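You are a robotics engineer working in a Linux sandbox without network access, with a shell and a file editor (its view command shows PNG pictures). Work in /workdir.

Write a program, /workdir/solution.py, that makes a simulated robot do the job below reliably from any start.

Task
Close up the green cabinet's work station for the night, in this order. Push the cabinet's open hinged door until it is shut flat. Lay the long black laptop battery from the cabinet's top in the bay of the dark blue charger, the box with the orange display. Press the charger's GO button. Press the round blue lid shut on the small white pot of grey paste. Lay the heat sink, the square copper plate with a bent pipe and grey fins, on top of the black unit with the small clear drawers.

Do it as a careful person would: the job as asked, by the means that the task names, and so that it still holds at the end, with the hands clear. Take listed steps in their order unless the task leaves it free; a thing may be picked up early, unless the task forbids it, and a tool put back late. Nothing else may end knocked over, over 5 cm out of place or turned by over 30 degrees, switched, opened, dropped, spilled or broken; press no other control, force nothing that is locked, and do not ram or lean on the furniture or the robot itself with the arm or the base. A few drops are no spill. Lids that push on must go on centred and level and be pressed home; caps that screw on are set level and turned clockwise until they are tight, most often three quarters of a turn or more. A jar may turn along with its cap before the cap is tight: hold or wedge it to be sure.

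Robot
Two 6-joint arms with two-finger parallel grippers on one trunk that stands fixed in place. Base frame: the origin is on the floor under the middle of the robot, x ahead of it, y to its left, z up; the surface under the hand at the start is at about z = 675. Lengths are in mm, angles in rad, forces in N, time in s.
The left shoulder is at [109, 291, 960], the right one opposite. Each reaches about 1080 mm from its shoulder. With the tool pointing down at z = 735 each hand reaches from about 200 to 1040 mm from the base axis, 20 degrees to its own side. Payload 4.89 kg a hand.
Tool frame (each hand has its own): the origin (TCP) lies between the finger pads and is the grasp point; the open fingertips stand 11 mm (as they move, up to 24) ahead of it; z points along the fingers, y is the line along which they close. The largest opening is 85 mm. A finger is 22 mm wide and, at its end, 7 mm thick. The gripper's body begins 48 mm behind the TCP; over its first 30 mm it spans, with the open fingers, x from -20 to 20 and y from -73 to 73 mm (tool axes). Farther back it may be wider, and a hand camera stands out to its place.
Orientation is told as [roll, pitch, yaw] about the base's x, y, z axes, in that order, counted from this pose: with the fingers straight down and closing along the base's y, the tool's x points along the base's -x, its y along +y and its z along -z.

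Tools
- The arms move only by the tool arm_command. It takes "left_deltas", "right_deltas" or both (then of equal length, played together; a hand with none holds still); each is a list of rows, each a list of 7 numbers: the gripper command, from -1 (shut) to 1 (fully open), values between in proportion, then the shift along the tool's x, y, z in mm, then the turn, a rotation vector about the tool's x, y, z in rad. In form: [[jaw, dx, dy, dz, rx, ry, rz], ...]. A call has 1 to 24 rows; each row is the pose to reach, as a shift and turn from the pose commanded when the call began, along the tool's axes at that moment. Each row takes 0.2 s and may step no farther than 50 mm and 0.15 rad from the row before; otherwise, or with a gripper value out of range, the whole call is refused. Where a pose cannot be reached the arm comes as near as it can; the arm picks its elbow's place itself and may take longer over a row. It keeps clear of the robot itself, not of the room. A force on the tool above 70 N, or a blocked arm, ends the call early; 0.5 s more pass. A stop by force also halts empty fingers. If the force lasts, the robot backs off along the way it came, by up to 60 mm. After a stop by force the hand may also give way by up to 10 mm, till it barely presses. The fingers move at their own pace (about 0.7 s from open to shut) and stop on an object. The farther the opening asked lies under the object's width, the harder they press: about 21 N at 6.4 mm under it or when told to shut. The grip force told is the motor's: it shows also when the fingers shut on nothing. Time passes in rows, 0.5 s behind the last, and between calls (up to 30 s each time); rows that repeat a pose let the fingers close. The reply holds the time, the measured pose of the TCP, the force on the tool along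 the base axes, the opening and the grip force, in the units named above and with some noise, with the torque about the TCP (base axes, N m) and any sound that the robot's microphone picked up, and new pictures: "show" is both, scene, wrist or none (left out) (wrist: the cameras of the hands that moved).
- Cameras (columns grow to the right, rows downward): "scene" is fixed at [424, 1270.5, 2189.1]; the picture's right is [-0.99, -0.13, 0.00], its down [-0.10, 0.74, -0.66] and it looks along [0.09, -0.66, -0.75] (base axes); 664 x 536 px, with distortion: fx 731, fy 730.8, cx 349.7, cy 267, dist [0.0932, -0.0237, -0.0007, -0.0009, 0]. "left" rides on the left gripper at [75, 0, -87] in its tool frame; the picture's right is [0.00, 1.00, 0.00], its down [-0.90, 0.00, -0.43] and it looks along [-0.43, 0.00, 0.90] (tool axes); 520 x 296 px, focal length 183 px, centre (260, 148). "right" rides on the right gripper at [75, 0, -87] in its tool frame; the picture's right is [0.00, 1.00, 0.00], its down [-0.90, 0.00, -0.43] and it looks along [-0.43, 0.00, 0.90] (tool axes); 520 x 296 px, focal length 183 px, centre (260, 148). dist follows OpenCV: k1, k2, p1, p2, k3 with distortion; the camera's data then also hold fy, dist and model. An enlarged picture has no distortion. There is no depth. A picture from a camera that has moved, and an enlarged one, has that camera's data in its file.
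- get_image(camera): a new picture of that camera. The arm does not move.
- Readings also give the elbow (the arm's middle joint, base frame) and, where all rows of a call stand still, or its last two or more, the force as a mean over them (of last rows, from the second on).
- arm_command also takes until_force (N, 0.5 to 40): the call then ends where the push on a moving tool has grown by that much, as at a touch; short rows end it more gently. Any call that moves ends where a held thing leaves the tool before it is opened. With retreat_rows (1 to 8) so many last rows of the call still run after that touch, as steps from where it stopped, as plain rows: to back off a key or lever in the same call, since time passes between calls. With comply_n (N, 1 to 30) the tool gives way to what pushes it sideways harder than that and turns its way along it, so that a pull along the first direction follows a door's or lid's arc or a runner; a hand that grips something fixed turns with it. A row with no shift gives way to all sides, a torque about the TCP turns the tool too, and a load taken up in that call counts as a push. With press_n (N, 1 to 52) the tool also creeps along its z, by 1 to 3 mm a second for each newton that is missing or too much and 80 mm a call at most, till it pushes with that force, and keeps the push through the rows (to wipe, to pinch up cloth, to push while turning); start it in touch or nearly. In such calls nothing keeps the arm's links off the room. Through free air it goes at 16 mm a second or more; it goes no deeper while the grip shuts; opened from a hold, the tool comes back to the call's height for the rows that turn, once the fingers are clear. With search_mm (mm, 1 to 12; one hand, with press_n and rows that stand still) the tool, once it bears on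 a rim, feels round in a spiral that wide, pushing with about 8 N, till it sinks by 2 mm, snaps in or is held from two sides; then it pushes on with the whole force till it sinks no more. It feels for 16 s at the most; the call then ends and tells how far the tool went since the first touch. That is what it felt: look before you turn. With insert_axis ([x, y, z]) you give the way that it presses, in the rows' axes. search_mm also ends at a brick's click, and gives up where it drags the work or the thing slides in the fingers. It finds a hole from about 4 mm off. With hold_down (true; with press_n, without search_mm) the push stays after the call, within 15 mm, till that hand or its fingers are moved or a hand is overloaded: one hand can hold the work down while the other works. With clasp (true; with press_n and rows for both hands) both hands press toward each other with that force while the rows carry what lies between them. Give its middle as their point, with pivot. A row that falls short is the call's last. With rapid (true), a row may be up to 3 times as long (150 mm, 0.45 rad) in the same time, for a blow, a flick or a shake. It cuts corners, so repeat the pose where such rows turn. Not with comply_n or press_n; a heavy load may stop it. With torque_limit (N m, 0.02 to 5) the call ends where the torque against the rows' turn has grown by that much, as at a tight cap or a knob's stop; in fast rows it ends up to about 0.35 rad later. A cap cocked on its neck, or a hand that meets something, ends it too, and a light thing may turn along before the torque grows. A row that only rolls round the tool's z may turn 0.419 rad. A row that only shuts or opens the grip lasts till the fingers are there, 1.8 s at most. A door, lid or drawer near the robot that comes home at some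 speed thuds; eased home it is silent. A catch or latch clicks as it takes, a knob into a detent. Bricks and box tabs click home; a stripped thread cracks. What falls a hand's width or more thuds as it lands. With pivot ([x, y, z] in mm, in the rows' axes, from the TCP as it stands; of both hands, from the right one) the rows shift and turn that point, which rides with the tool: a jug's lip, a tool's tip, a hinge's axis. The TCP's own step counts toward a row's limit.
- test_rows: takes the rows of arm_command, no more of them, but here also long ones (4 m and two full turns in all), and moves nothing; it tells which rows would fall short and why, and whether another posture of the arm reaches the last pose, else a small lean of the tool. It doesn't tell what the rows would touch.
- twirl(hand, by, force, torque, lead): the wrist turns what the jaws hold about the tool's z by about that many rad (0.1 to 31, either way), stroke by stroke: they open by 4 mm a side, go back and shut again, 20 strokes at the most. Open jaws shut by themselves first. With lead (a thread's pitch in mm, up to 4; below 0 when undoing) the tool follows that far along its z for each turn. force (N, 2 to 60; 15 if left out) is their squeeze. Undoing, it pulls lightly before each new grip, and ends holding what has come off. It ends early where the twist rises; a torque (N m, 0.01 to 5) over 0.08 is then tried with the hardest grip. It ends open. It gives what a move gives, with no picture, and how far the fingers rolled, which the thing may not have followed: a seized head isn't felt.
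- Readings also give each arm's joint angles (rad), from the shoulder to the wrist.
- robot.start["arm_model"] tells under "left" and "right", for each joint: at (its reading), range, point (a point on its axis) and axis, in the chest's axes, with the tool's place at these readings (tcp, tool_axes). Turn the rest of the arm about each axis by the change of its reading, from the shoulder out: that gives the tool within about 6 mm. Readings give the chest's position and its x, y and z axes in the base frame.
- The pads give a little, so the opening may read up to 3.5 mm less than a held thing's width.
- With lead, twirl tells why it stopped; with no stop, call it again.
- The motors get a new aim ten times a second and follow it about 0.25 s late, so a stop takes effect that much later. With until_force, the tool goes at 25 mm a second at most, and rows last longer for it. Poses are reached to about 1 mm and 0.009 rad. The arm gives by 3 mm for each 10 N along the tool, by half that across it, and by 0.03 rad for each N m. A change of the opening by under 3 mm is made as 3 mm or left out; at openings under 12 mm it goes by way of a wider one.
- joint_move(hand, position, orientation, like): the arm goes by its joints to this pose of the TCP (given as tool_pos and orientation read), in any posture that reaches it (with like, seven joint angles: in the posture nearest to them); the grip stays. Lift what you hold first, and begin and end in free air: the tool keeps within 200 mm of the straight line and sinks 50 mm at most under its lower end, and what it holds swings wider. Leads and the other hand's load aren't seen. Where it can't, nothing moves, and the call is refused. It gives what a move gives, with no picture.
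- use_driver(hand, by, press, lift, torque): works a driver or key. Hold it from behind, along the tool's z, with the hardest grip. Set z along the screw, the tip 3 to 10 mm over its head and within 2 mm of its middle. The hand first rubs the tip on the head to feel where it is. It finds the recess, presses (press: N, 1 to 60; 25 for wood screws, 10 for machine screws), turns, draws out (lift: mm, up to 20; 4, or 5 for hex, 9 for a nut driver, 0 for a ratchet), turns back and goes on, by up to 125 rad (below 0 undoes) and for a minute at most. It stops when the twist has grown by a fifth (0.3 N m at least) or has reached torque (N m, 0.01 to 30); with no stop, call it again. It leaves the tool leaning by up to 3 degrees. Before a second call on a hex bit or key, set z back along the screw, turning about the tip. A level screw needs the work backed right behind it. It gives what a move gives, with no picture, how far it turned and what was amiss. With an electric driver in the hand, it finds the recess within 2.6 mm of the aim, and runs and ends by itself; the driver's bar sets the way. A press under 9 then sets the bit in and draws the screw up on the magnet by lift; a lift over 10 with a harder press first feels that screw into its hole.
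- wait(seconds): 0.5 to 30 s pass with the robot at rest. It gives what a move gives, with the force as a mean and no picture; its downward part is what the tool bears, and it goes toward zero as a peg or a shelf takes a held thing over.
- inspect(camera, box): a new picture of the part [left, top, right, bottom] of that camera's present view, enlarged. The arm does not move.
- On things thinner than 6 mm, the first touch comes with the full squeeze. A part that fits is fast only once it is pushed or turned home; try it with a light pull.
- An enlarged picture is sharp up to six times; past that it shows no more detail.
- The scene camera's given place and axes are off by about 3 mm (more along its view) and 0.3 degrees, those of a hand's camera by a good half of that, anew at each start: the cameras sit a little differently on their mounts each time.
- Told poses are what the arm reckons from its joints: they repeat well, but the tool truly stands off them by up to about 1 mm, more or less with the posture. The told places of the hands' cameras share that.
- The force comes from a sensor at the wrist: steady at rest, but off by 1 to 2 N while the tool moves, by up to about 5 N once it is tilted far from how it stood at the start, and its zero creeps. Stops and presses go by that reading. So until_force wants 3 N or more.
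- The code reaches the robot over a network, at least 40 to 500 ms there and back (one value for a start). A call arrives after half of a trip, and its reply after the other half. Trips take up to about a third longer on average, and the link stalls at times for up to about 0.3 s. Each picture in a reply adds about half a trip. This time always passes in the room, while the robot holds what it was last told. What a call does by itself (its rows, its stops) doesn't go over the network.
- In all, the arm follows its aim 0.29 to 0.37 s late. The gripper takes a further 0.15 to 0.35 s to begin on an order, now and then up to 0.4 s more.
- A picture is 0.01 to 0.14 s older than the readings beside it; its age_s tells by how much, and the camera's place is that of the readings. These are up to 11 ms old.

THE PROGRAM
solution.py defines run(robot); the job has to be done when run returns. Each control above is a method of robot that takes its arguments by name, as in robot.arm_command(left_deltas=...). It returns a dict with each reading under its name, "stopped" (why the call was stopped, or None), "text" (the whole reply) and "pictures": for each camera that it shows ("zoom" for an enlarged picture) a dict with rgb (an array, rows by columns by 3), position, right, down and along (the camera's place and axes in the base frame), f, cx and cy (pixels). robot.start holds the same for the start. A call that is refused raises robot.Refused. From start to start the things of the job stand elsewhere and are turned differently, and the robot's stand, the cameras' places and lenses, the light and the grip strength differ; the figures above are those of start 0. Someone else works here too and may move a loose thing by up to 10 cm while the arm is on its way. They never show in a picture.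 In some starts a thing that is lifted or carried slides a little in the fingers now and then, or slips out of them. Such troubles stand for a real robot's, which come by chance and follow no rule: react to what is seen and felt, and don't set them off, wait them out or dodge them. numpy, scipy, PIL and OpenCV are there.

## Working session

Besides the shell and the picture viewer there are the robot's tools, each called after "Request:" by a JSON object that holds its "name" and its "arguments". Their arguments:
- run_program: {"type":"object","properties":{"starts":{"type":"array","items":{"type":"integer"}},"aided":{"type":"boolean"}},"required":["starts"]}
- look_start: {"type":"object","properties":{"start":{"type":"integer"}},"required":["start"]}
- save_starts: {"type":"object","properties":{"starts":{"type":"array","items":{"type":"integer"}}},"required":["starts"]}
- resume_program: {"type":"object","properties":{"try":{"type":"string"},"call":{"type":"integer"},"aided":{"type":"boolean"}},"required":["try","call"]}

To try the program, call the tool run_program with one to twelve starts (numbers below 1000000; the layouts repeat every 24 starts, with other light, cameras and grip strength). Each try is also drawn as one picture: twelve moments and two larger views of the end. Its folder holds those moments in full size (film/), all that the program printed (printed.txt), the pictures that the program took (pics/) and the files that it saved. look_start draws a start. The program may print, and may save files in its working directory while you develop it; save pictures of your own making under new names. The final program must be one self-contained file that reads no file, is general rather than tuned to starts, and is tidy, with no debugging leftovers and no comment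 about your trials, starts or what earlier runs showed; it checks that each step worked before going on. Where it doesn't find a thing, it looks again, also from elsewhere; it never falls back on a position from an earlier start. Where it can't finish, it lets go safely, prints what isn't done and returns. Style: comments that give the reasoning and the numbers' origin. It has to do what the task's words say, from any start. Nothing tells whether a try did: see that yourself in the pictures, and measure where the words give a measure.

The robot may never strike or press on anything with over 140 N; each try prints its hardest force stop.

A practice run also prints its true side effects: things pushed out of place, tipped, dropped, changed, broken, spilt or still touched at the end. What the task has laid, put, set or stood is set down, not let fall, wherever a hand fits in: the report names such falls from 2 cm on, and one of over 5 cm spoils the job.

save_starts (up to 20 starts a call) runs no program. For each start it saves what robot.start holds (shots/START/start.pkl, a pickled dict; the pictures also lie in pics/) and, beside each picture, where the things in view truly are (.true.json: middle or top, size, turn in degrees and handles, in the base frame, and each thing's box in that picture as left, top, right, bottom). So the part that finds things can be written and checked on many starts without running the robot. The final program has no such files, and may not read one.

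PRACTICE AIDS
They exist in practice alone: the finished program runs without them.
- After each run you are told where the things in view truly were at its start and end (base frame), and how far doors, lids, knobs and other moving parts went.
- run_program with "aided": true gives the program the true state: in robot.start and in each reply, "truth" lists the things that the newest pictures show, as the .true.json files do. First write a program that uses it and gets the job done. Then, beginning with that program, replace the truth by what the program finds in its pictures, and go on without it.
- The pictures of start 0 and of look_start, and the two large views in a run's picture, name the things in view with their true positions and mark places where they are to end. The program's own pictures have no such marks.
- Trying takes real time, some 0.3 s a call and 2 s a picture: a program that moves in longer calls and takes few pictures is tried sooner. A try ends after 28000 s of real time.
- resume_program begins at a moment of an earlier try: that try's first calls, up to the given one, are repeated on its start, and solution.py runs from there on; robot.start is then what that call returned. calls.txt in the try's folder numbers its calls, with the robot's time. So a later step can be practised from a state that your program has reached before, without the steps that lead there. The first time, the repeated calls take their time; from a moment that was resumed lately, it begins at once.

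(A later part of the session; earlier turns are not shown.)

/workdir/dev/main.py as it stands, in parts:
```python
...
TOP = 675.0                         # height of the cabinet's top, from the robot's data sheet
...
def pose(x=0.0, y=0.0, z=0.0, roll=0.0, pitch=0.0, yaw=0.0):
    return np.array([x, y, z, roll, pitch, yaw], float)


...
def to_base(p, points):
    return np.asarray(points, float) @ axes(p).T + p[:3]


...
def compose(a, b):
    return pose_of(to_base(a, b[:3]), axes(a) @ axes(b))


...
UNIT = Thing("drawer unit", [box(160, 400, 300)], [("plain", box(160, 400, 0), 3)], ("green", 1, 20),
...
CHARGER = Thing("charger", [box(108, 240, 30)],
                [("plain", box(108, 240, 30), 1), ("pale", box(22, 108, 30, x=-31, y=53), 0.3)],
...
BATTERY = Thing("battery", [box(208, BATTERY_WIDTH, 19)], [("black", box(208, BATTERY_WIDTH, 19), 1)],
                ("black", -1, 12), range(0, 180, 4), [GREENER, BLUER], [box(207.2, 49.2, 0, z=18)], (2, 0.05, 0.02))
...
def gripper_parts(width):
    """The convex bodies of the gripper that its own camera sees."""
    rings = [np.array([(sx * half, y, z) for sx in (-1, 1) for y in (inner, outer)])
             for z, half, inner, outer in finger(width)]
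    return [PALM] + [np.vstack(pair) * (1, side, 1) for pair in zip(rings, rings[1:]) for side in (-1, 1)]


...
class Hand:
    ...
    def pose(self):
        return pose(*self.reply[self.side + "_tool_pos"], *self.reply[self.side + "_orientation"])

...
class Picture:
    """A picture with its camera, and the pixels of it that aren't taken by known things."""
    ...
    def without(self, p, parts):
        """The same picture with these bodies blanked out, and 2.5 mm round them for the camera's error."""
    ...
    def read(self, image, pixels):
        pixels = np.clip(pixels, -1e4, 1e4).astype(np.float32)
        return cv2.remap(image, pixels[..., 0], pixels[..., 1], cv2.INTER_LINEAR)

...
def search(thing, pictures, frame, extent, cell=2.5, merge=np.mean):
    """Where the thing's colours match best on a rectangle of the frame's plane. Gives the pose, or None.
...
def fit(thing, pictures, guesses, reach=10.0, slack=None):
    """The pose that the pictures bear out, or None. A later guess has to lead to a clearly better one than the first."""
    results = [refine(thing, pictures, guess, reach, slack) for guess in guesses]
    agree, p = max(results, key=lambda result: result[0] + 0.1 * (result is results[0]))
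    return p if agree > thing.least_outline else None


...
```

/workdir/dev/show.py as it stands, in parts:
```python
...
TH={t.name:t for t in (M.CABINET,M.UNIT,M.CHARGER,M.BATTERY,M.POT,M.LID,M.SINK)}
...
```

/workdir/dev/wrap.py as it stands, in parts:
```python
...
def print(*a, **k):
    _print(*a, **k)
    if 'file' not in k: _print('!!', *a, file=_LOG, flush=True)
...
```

```bash
cd /workdir && cat > dev/t22.py <<'E'
import sys,pickle,glob,re; sys.path.insert(0,'/workdir/dev')
from main import *
from show import TH
from multiprocessing import Pool
def one(r):
    L=open(r+'/log.txt').read()
    n=re.search(r'(\d+) seat_battery>locate>measure>look',L).group(1)
    m=re.findall(r'(\d+) \S*lower_battery>align>look',L)
    if not m: return ''
    def ld(n,dz=0):
        d=pickle.load(open('%s/p%03d.pkl'%(r,int(n)),'rb')); d['position']=np.add(d['position'],np.multiply(d['along'],dz))
        return d,{TH[k]:v for k,v in d['at'].items()},Picture(d).without(d['hand'],gripper_parts(d['width'])),{t['name']:np.array(t.get('centre',[0,0,0])) for t in d['truth']}
    d,at,pic,T=ld(n); pic=pic.without(at[UNIT],UNIT.parts)
    c=fit(CHARGER,[pic],[at[CHARGER]]); c=pose(*c[:2],TOP,yaw=c[5])
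    c=fit(CHARGER,[pic],[c],slack=(8,.003,.003)); dz=(c[2]-TOP)/-d['along'][2]
    out='%s dz %4.1f'%(r[5:],dz)
    for z in (0,dz):
        d,at,pic,T=ld(m[-1],z)
        load=fit(BATTERY,[pic.without(at[CHARGER],CHARGER.parts)],[compose(d['hand'],d['load'][1])],8,slack=(4,.02,.06))
        if load is None: out+=' | None'; continue
        s=fit(CHARGER,[pic.without(load,BATTERY.parts)],[at[CHARGER]],8,slack=(2,.003,.003))
        eb=to_base(load,BATTERY.middle)-T['high-capacity spare battery']; ec=to_base(s,CHARGER.middle)-T['battery charger']
        out+=' | x %4.1f z %4.1f'%((eb-ec)[0],(eb-ec)[2])
    k=re.findall(r'fit pot \[.*err \[(.*)\]',L); out+=' | pot z '+k[-1].split()[2]
    return out
print('\n'.join(Pool().map(one,sorted(glob.glob('runs/023*')+glob.glob('runs/019*')))))
E
python3 dev/t22.py
```

```text
019_start45 dz -3.7 | x -0.7 z -3.1 | x  1.1 z -2.2 | pot z -0.3
019_start46 dz  4.3 | x  0.8 z  1.8 | x -1.4 z  0.5 | pot z 6.3
019_start47 dz -3.2 | x -2.2 z  2.3 | x -0.6 z  3.3 | pot z -0.7
019_start48 dz -2.1 | x -1.4 z -2.2 | x -0.4 z -1.5 | pot z 0.1
019_start50 dz -3.6 | x -1.7 z -3.6 | x  0.1 z -2.4 | pot z -0.5
019_start51 dz -1.7 | x -0.8 z -2.2 | x  0.1 z -1.6 | pot z 1.3
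019_start53 dz -3.2 | x -2.0 z -3.3 | x -0.6 z -2.3 | pot z 0.4
019_start54 dz -1.7 | x  0.1 z  5.7 | x  1.0 z  6.2 | pot z 1.3
019_start55 dz -3.1 | x -0.9 z -1.5 | x  0.0 z -1.6 | pot z -0.2
019_start58 dz -3.4 | x -1.4 z -4.9 | x  0.3 z -3.8 | pot z -0.4
019_start60 dz  0.6 | x -0.6 z  0.1 | x -0.9 z -0.0 | pot z 2.4
019_start61 dz -1.3 | x -1.0 z -2.1 | x -0.3 z -1.7 | pot z 1.2
023_start77 dz -0.6 | x -1.1 z -1.3 | x -0.8 z -1.1 | pot z 1.7
023_start78 dz  3.3 | x  1.5 z  7.0 | x -0.2 z  6.0 | pot z 5.8
023_start79 dz -0.3 | x -0.1 z -0.6 | x  0.0 z -0.5 | pot z 2.4
023_start80 dz -0.1 | x -0.7 z  1.8 | x -0.6 z  1.8 | pot z 2.8
023_start81 dz -1.7 | x -1.8 z -2.1 | x -0.9 z -1.6 | pot z 0.9
023_start82 dz -1.7 | x -1.7 z -2.5 | x -0.9 z -1.9 | pot z 1.6
023_start83 dz -6.0 | x -3.5 z -5.0 | x -0.5 z -3.0 | pot z -1.8
023_start84 dz  2.4 | x  1.5 z  1.5 | x  0.3 z  0.8 | pot z 4.7
```

```bash
cd /workdir; ls; ls dev runs | head -120; wc -l dev/main.py solution.py; cat dev/build.sh
```

```text
dev
pics
runs
shots
solution.py
start0
dev:
base.py
build.sh
cols.py
dry.py
e1.py
e2.py
e3.py
e4.py
e5.py
e6.py
e7.py
ed.py
edges.py
lg.sh
m.png
m0.png
m1.png
main.py
main_v1.py
main_v2.py
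main_v3.py
main_v4.py
marg.py
mont.py
show.py
summ.py
t1.py
t10.py
t11.py
t12.py
t13.py
t14.py
t15.py
t16.py
t17.py
t18.py
t19.py
t2.py
t20.py
t21.py
t22.py
t3.py
t4.py
t5.py
t6.py
t7.py
t8.py
t9.py
tru.py
vis.py
why.py
wrap.py

runs:
003_start0
004_start0
005_start3
006_start3
007_start0
008_start1
008_start10
008_start12
008_start15
008_start17
008_start19
008_start2
008_start7
009_start1
010_start1
010_start2
011_start1
012_start0
012_start1
012_start2
013_start2
013_start3
014_start0
014_start1
014_start3
014_start7
015_start25
015_start28
015_start29
015_start30
015_start32
015_start33
015_start34
015_start35
015_start36
015_start37
015_start38
015_start39
016_start28
016_start32
016_start34
016_start36
016_start38
016_start39
016_start40
016_start41
017_start25
017_start28
018_start32
018_start34
018_start39
018_start42
018_start43
018_start44
019_start45
019_start46
019_start47
019_start48
019_start50
019_start51
019_start53
019_start54
019_start55
019_start58
019_start60
  1305 dev/main.py
  1362 solution.py
  2667 total
cd /workdir
if [ "$1" = final ]; then cp dev/main.py solution.py; else
sed -E 's/^    return found$/    _SCORE[0] = best; return found/; s/^    return p if agree > /    _SCORE[0] = agree; return p if agree > /' dev/main.py | cat - dev/wrap.py $1 > solution.py; fi
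python3 -c "import solution" && rm -f log.txt
```

```bash
cd /workdir; sed -n 1,420p dev/main.py
```

```text
"""Close up the green cabinet's work station for the night.

The right hand pushes the door shut; the left hand does the rest and carries the camera.
Things are found by their colour and shape in top views, and then measured by fitting their
outline to close pictures. Grasps and paths are chosen against a model of the arm and the room.

Lengths are in mm, forces in N. A pose is [x, y, z, roll, pitch, yaw] in the base frame. A thing's
frame has its origin in the middle of its foot. A hand's frame has its origin at the TCP, z up
toward the wrist, y along the closing line and x away from the camera.
"""
import collections
import itertools
import math

import cv2
import numpy as np
from scipy.optimize import linprog
from scipy.spatial.transform import Rotation

TOP = 675.0                         # height of the cabinet's top, from the robot's data sheet
FLIP = np.diag([-1.0, 1.0, -1.0])   # turns hand axes into the robot's tool axes
OPEN = 85.0                         # largest opening
MARGIN = 5.0                        # room kept round the gripper, for the cameras' error
rad = math.radians


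class Trouble(Exception):
    """A step didn't work out; it is begun again from a new look at the room."""


# ---------------------------------------------------------------- poses

def pose(x=0.0, y=0.0, z=0.0, roll=0.0, pitch=0.0, yaw=0.0):
    return np.array([x, y, z, roll, pitch, yaw], float)


def axes(p):
    cr, cp, cy = (math.cos(a) for a in p[3:])
    sr, sp, sy = (math.sin(a) for a in p[3:])
    return np.array([[cy * cp, cy * sp * sr - sy * cr, cy * sp * cr + sy * sr],
                     [sy * cp, sy * sp * sr + cy * cr, sy * sp * cr - cy * sr],
                     [-sp, cp * sr, cp * cr]])


def pose_of(position, m):
    return pose(*position, math.atan2(m[2, 1], m[2, 2]), -math.asin(np.clip(m[2, 0], -1, 1)),
                math.atan2(m[1, 0], m[0, 0]))


def to_base(p, points):
    return np.asarray(points, float) @ axes(p).T + p[:3]


def to_local(p, points):
    return (np.asarray(points, float) - p[:3]) @ axes(p)


def compose(a, b):
    return pose_of(to_base(a, b[:3]), axes(a) @ axes(b))


def inverse(p):
    return pose_of(to_local(p, np.zeros(3)), axes(p).T)


def between(poses, step, turn=0.14):
    """The poses along straight lines through the given ones, without the first."""
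    path = []
    for a, b in zip(poses, poses[1:]):
        n = math.ceil(max(np.linalg.norm((b - a)[:3]) / step, np.abs(b - a)[3:].sum() / turn))
        path += [a + (b - a) * k / n for k in range(1, n + 1)]
    return path or [poses[-1]]


# ---------------------------------------------------------------- the things
# Sizes were measured in enlarged pictures and by touch.

def box(length, width, height, x=0.0, y=0.0, z=0.0):
    corners = np.array([(1, 1), (-1, 1), (-1, -1), (1, -1)]) * (length / 2, width / 2) + (x, y)
    return np.array([(*c, h) for h in (z, z + height) for c in corners])


def cylinder(radius, height):
    turns = np.linspace(0, 2 * math.pi, 40, endpoint=False)
    return np.array([(radius * math.cos(a), radius * math.sin(a), h) for h in (0, height) for a in turns])


def surface(part):
    """Points on the edges of a box or cylinder, close enough to stand for it in clearance tests."""
    foot, top = np.split(part, 2)
    rim = np.vstack([np.linspace(a, b, math.ceil(np.linalg.norm(b - a) / 10), endpoint=False)
                     for a, b in zip(foot, np.roll(foot, 1, axis=0))])
    return np.vstack([rim, rim + (top[0] - foot[0])])


class Thing:
    """A thing's shape and looks.

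    parts:   its convex bodies
    patches: (colour, body, weight) as seen from above; `around` is the same for a band round them
    turns:   the yaws to search, in degrees
    edges:   mixes of log red, green and blue that rise from the thing to what lies round it
    outline: the bodies whose outline that marks, if they aren't its parts
    slack:   how far its height, roll and pitch may seem to be from those of lying flat; in a close
             picture the height takes up the camera's error along its view
    least:   the match of colours, and the share of the outline, that must be seen to believe it
    """

    def __init__(self, name, parts, patches, around, turns, edges, outline=None, slack=(1.5, 0.005, 0.005),
                 least=(0.4, 0.5)):
        self.name, self.parts, self.patches, self.around = name, parts, patches, around
        self.outline = outline or parts
        self.turns, self.edges, self.slack = turns, np.array(edges, np.float32), slack
        self.least_match, self.least_outline = least
        self.corners = np.vstack(parts)
        self.points = np.vstack([surface(part) for part in parts])
        rims = [np.split(surface(part), 2)[0] for part in parts]
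        self.foot = np.vstack([np.linspace(rim, rim.mean(0), 4, endpoint=False).reshape(-1, 3) for rim in rims])
        self.height = self.corners[:, 2].max()
        self.middle = (self.corners.min(0) + self.corners.max(0)) / 2
        self.radius = np.linalg.norm((self.corners - self.middle)[:, :2], axis=1).max()


GREENER, BLUER, BRIGHTER = (-0.5, 1, -0.5), (-0.7, -0.3, 1), (0.3, 0.3, 0.3)
STANDING = (0.5, 0.003, 0.003)

# The cabinet is modelled by its top alone, x to the wall; the doors lie flush with its front edge.
# The cloth and the drawer unit cover much of the right half, so the left half counts more.
DEPTH, WIDTH = 575.0, 800.0
CABINET = Thing("cabinet", [box(DEPTH, WIDTH, 0)],
                [("green", box(DEPTH, WIDTH, 0), 0.3), ("green", box(DEPTH, WIDTH / 2, 0, y=WIDTH / 4), 0.7)],
                ("green", -1, 50), range(-12, 13, 3), [(0.5, -1, 0.5)], slack=STANDING, least=(0.25, 0.3))
DOOR_WIDTH, DOOR_TOP, HINGE_IN = 378.0, TOP - 25, 23.0

# The drawers face -x; their clear handles stand out 16 mm, from 40 mm above the foot on.
UNIT = Thing("drawer unit", [box(160, 400, 300)], [("plain", box(160, 400, 0), 3)], ("green", 1, 20),
             range(-12, 13, 3), [BRIGHTER], slack=STANDING, least=(2.6, 0.4))
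HANDLES = box(16, 360, 240, x=-88, z=40)

# The white lettering tells the charger's front, -x, from its back. Its sides, like the battery's,
# mirror the green top, so the outline to go by is that of the upper face, inside its chamfer.
CHARGER = Thing("charger", [box(108, 240, 30)],
                [("plain", box(108, 240, 30), 1), ("pale", box(22, 108, 30, x=-31, y=53), 0.3)],
                ("plain", -1, 14), range(0, 360, 5), [GREENER, BLUER], [box(108, 240, 0, z=29)], least=(0.4, 0.35))
BAY = pose(16.5, 0, 18, yaw=rad(-90))       # the battery's pose on the bay's floor
BAY_DEPTH = 12.0
BUTTON = np.array([-32.5, -80, 34])

# The battery's label is on its -x half; its contacts meet the bay's when it lies as BAY says.
# It may rest with an end or a side on the cord or the cloth.
BATTERY_WIDTH = 50.0
BATTERY = Thing("battery", [box(208, BATTERY_WIDTH, 19)], [("black", box(208, BATTERY_WIDTH, 19), 1)],
                ("black", -1, 12), range(0, 180, 4), [GREENER, BLUER], [box(207.2, 49.2, 0, z=18)], (2, 0.05, 0.02))

POT = Thing("pot", [cylinder(22, 20)], [("pale", cylinder(22, 20), 1)], ("pale", -1, 12), [0], [GREENER])
LID_WIDTH = 48.6
LID = Thing("lid", [cylinder(LID_WIDTH / 2, 10)], [("sky", cylinder(LID_WIDTH / 2, 10), 1)],
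            ("sky", -1, 12), [0], [(0, 1, -1)])
LID_SHUT = 23.0                             # height of the shut pot

# The heat sink's frame is in its plate; the pipe leaves along x and bends left into the fins.
PLATE, TABS, FINS = box(44, 44, 6), box(73, 40, 3), box(28, 52, 11, x=79.5, y=64.5)
SINK = Thing("heat sink", [PLATE, TABS, FINS],
             [("copper", PLATE, 0.6), ("copper", box(44, 5, 5, x=44), 0.15), ("plain", FINS, 0.3)],
             ("plain", -0.4, 10), range(0, 360, 5), [GREENER], [box(44, 44, 0, z=6), FINS], least=(0.4, 0.35))

SUPPORTS = (POT, CHARGER)                   # what a load is carried over, and may fall on


# ---------------------------------------------------------------- the gripper and the arm

def tip(width):
    """How far the fingertips stand ahead of the TCP: they swing on 57 mm links. Fits touches to 0.5 mm."""
    return 24.2 - 57.15 + math.sqrt(57.15 ** 2 - (width / 2 - 5) ** 2)


def finger(width):
    """Cross-sections (z, half thickness, inner y, outer y) of one finger, measured from the side."""
    end, inner, spread = -tip(width), width / 2, width / OPEN
    knuckle = 62 + 13 * spread
    return np.array([(end, 11, inner, inner + 7), (end + 6, 11, inner, inner + 13),
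                     (end + 38, 11, inner, inner + 13), (end + 42, 14, inner, inner + 31),
                     (62 + 20 * spread, 20, 0, knuckle), (100, 20, 0, knuckle)])


PALM = box(40, 50, 50, z=48)
MOUNTS = np.vstack([surface(box(34, 28, 34, x=-81, z=82)), surface(box(26, 36, 40, x=42, z=82))])


def gripper_points(width):
    sections = finger(width)
    heights = np.union1d(sections[:, 0], np.arange(sections[0, 0], 100, 8))
    half, inner, outer = (np.interp(heights, sections[:, 0], sections[:, k]) for k in (1, 2, 3))
    return np.vstack([MOUNTS] + [np.stack([sx * half, sy * y, heights], 1) for sx in (-1, 0, 1)
                                 for sy in (-1, 1) for y in (inner, (inner + outer) / 2, outer)])


def gripper_parts(width):
    """The convex bodies of the gripper that its own camera sees."""
    rings = [np.array([(sx * half, y, z) for sx in (-1, 1) for y in (inner, outer)])
             for z, half, inner, outer in finger(width)]
    return [PALM] + [np.vstack(pair) * (1, side, 1) for pair in zip(rings, rings[1:]) for side in (-1, 1)]


def pinch(at, heading, lean, width):
    """The hand pose whose fingertips, at this opening, end over `at` with their lowest corner at its height.

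    A positive lean takes the wrist toward the camera's side.
    """
    p = pose(pitch=-lean, yaw=heading)
    p[:3] = np.add(at, (0, 0, 11 * abs(math.sin(lean)))) + axes(p)[:, 2] * tip(width)
    return p


def backed(p, distance):
    """The pose drawn back along the fingers."""
    return compose(p, pose(z=distance))


class Hand:
    """One arm: its readings, its moves and its reach."""

    def __init__(self, robot, side):
        self.robot, self.side, self.reply = robot, side, robot.start
        self.opening = OPEN
        self.load = None            # the thing held, and its pose in the hand's frame
        self.spread = 0.0           # the opening at which it is held
        self.aim = self.pose        # the pose commanded last, from which the next rows count
        model = robot.start["arm_model"][side]
        point, sideways = np.array(model["point"]), np.array(model["axis"][1])
        self.shoulder = point[0] + robot.start["chest position"]
        self.upper, self.fore = (np.linalg.norm(np.cross(point[b] - point[a], sideways))
                                 for a, b in ((1, 3), (3, 4)))
        self.fore_aside, self.wrist_aside = ((point[k] - point[0]) @ sideways for k in (4, 5))
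        self.wrist = abs((point[6] - point[4]) @ model["axis"][5])
        self.tool = abs((model["tcp"] - point[5]) @ model["tool_axes"][2])
        camera = robot.start["pictures"][side]
        self.eye = to_local(self.pose, camera["position"])
        self.eye_axes = np.array([camera[k] for k in ("right", "down", "along")]) @ axes(self.pose)
        self.lens = {k: camera[k] for k in ("f", "cx", "cy")}
        self.frame = np.array(camera["rgb"].shape[1::-1])

    @property
    def pose(self):
        return pose(*self.reply[self.side + "_tool_pos"], *self.reply[self.side + "_orientation"])

    @property
    def width(self):
        return self.reply[self.side + "_width"]

    def bringing(self, p):
        """The pose that brings the load to p."""
        return compose(p, inverse(self.load[1]))

    def heard(self, sound):
        return any(line.startswith("heard") and sound in line for line in self.reply["text"].splitlines())

    def links(self, p):
        """Centres and radii of balls that cover wrist and forearm at this pose, and the reach that is to spare."""
        m = axes(p)
        up = m[:, 2]
        wrist = p[:3] + self.tool * up
        out = wrist - self.shoulder
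        heading = math.atan2(out[1], out[0]) - math.asin(np.clip(self.wrist_aside / math.hypot(*out[:2]), -1, 1))
        ahead = np.array([math.cos(heading), math.sin(heading), 0])
        aside = np.array([-ahead[1], ahead[0], 0])
        link = np.cross(aside, up)
        link /= np.linalg.norm(link)
        inner = wrist - self.wrist * link
        far, high = (inner - self.shoulder) @ ahead, inner[2] - self.shoulder[2]
        span = math.hypot(far, high)
        twist = math.atan2(np.cross(link, m[:, 0]) @ up, link @ m[:, 0])
        # Folded tighter than 225 mm the arm meets its own base; the last joint ends at 3.05 rad.
        spare = min(span - 225, self.upper + self.fore - 3 - span, 100 * (2.95 - abs(twist)))
        bend = (span ** 2 + self.upper ** 2 - self.fore ** 2) / (2 * span * self.upper)
        rise = math.atan2(high, far) + math.acos(np.clip(bend, -1, 1))
        elbow = self.shoulder + self.fore_aside * aside + self.upper * (math.cos(rise) * ahead + (0, 0, math.sin(rise)))
        fore_end = inner + (self.fore_aside - self.wrist_aside) * aside
        chain = ((p[:3] + 135 * up, wrist + 20 * up, 41), (wrist, inner, 45), (inner, fore_end, 58), (fore_end, elbow, 55))
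        return np.vstack([np.linspace(a, b, 8) for a, b, _ in chain]), np.repeat([r for _, _, r in chain], 8), spare

    def send(self, poses, **options):
        """One call that leads through these poses. Gives the reason if it was stopped."""
        tool = axes(self.aim) @ FLIP
        rows = [[2 * self.opening / OPEN - 1, *((p[:3] - self.aim[:3]) @ tool),
                 *Rotation.from_matrix(tool.T @ axes(p) @ FLIP).as_rotvec()] for p in poses]
        try:
            self.reply = self.robot.arm_command(**{self.side + "_deltas": np.array(rows).tolist()}, **options)
        except self.robot.Refused as refusal:
            raise Trouble(str(refusal)) from None
        stopped = self.reply["stopped"]
        # Counting from the measured pose each time would add the arm's play twice.
        miss = np.abs(self.pose - poses[-1])
        self.aim = self.pose if stopped or miss[:3].max() > 2 or miss[3:].max() > 0.02 else poses[-1]
        if self.load and (self.width < self.spread - 5 or "left the tool" in (stopped or "")):
            # Only fingers that go on to shut are empty; others still have it by some part.
            self.reply = self.robot.wait(seconds=1)
            thing, self.spread = self.load[0], self.width
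            if self.width < 3:
                self.load = None
            raise Trouble(f"the {thing.name} slipped {'in' if self.load else 'out of'} the fingers")
        return stopped

    def move(self, *goals, step=None, **options):
        """Straight lines through the goals, slower with a load. Tells whether a touch ended it."""
        path = between([self.aim, *goals], step or (25 if self.load else 45))
        for k in range(0, len(path), 24):
            stopped = self.send(path[k:k + 24], **options)
            if stopped and "left the tool" in stopped:      # what the fingertips had only pressed on
                return self.move(*goals, step=step, **options)
            if stopped and "as was asked" not in stopped:
                raise Trouble(stopped)
            if stopped:
                return True
        return False

    def feel(self, goal, force):
        """Go slowly toward the goal till the tool touches with this force. Tells whether it did."""
        return self.move(goal, step=4, until_force=force)

    def press(self, force, poses=()):
        """Bear straight down with this force for a second, and on through the given poses."""
        down = np.array([0, 0, -1.0]) @ axes(self.pose) @ FLIP
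        stopped = self.send([self.aim] * 6 + list(poses), press_n=force, insert_axis=down.tolist())
        if stopped:
            raise Trouble(stopped)

    def grip(self, opening):
        self.opening = opening
        self.send([self.aim] * 3)

    def look(self, points=None):
        """A picture from the hand's camera, enlarged to the given points if there are any."""
        if points is None:
            data = self.robot.get_image(camera=self.side)["pictures"][self.side]
        else:
            seen = (to_local(self.pose, points) - self.eye) @ self.eye_axes.T
            pixels = self.lens["f"] * seen[:, :2] / seen[:, 2:] + (self.lens["cx"], self.lens["cy"])
            low, high = np.clip([pixels.min(0) - 12, pixels.max(0) + 12], 0, self.frame)
            # The box keeps the frame's shape, and the picture is sharp up to six times.
            size = self.frame * np.clip(((high - low) / self.frame).max(), 0.25, 1)
            low = np.clip((low + high - size) / 2, 0, self.frame - size)
            data = self.robot.inspect(camera=self.side, box=[int(v) for v in (*low, *(low + size))])["pictures"]["zoom"]
        return Picture(data).without(self.pose, gripper_parts(self.width))


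# ---------------------------------------------------------------- vision

def ramp(value, low, high):
    return np.clip((value - low) / (high - low), 0, 1)


def greenness(rgb):
    r, g, b = cv2.split(rgb)
    return ramp((g - np.maximum(r, b)) / (g + 15), 0.12, 0.28)


def balanced(rgb):
    """The picture freed of the light's strength and cast: the cabinet's green is brought to its daylight shade."""
    green = rgb[greenness(rgb) > 0.9]
    return rgb * ((88, 156, 56) / np.median(green, 0)).astype(np.float32) if len(green) > rgb.size / 100 else rgb


def colours(rgb):
    """Soft maps of the colours that tell the things apart."""
    r, g, b = cv2.split(rgb)
    green = greenness(rgb)
    blue = ramp((b - r) / (b + 15), 0.3, 0.45)
    plain = (1 - green) * (1 - blue)
    # Where copper mirrors a lamp it turns a bright yellow.
    copper = np.maximum(ramp((r - g) / (r + 15), 0.1, 0.25), plain * ramp(r, 125, 150) * ramp((r - b) / (r + 15), 0.13, 0.2))
    return {"green": green, "copper": copper, "plain": plain,
            "sky": blue * ramp(g, 72, 92),
            # The charger's bay is as dark as the battery, but has a tenth more blue than red.
            "black": plain * (1 - ramp((r + g + b) / 3 + 250 * np.maximum((b - r) / (r + 3), -0.04), 40, 60)),
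            "pale": plain * (1 - copper) * ramp(g, 75, 105)}


class Picture:
    """A picture with its camera, and the pixels of it that aren't taken by known things."""

    def __init__(self, data):
        self.data = data
        self.rgb = balanced(cv2.GaussianBlur(data["rgb"].astype(np.float32), (0, 0), 0.8))
        self.colour = colours(self.rgb)
        # In logarithms a hue's edge is as strong in the shade as in the light; the offset keeps the grain down.
        self.tones = 100 * np.log(self.rgb + 25)
        self.free = np.ones(self.rgb.shape[:2], np.uint8)

    def depth(self, points):
        return (points - self.data["position"]) @ self.data["along"]

    def project(self, points):
        c = self.data
        depth = np.maximum(self.depth(points), 5)
        x, y = ((points - c["position"]) @ c[k] / depth for k in ("right", "down"))
        if c.get("dist") is not None:
            k1, k2, p1, p2, k3 = c["dist"]
            r2 = np.minimum(x * x + y * y, 1)
            bend = 1 + k1 * r2 + k2 * r2 ** 2 + k3 * r2 ** 3
            x, y = x * bend + 2 * p1 * x * y + p2 * (r2 + 2 * x * x), y * bend + p1 * (r2 + 2 * y * y) + 2 * p2 * x * y
        # Pixel centres lie at halves in the camera's data and at whole numbers in the array.
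        return np.stack([c["cx"] + c["f"] * x, c["cy"] + c.get("fy", c["f"]) * y], -1) - 0.5

    def without(self, p, parts):
        """The same picture with these bodies blanked out, and 2.5 mm round them for the camera's error."""
        other = object.__new__(Picture)
        other.__dict__.update(self.__dict__, free=self.free.copy())
        for part in parts:
            # A body is cut off 20 mm before the camera; what lies behind that has no place in the picture.
            corners = list(zip(to_base(p, part), self.depth(to_base(p, part)) - 20))
            points = np.array([a for a, da in corners if da > 0] + [a + (b - a) * da / (da - db) for a, da in corners
                                                                    for b, db in corners if da > 0 >= db])
            if len(points) == 0:
                continue
            hull = cv2.convexHull(np.clip(self.project(points), -2e4, 2e4).astype(np.int32))
            rim = 2 + 2.5 * self.data["f"] / max(self.depth(points).mean(), 90)
            cv2.fillConvexPoly(other.free, hull, 0)
            cv2.polylines(other.free, [hull], True, 0, int(2 * rim))
        return other
```

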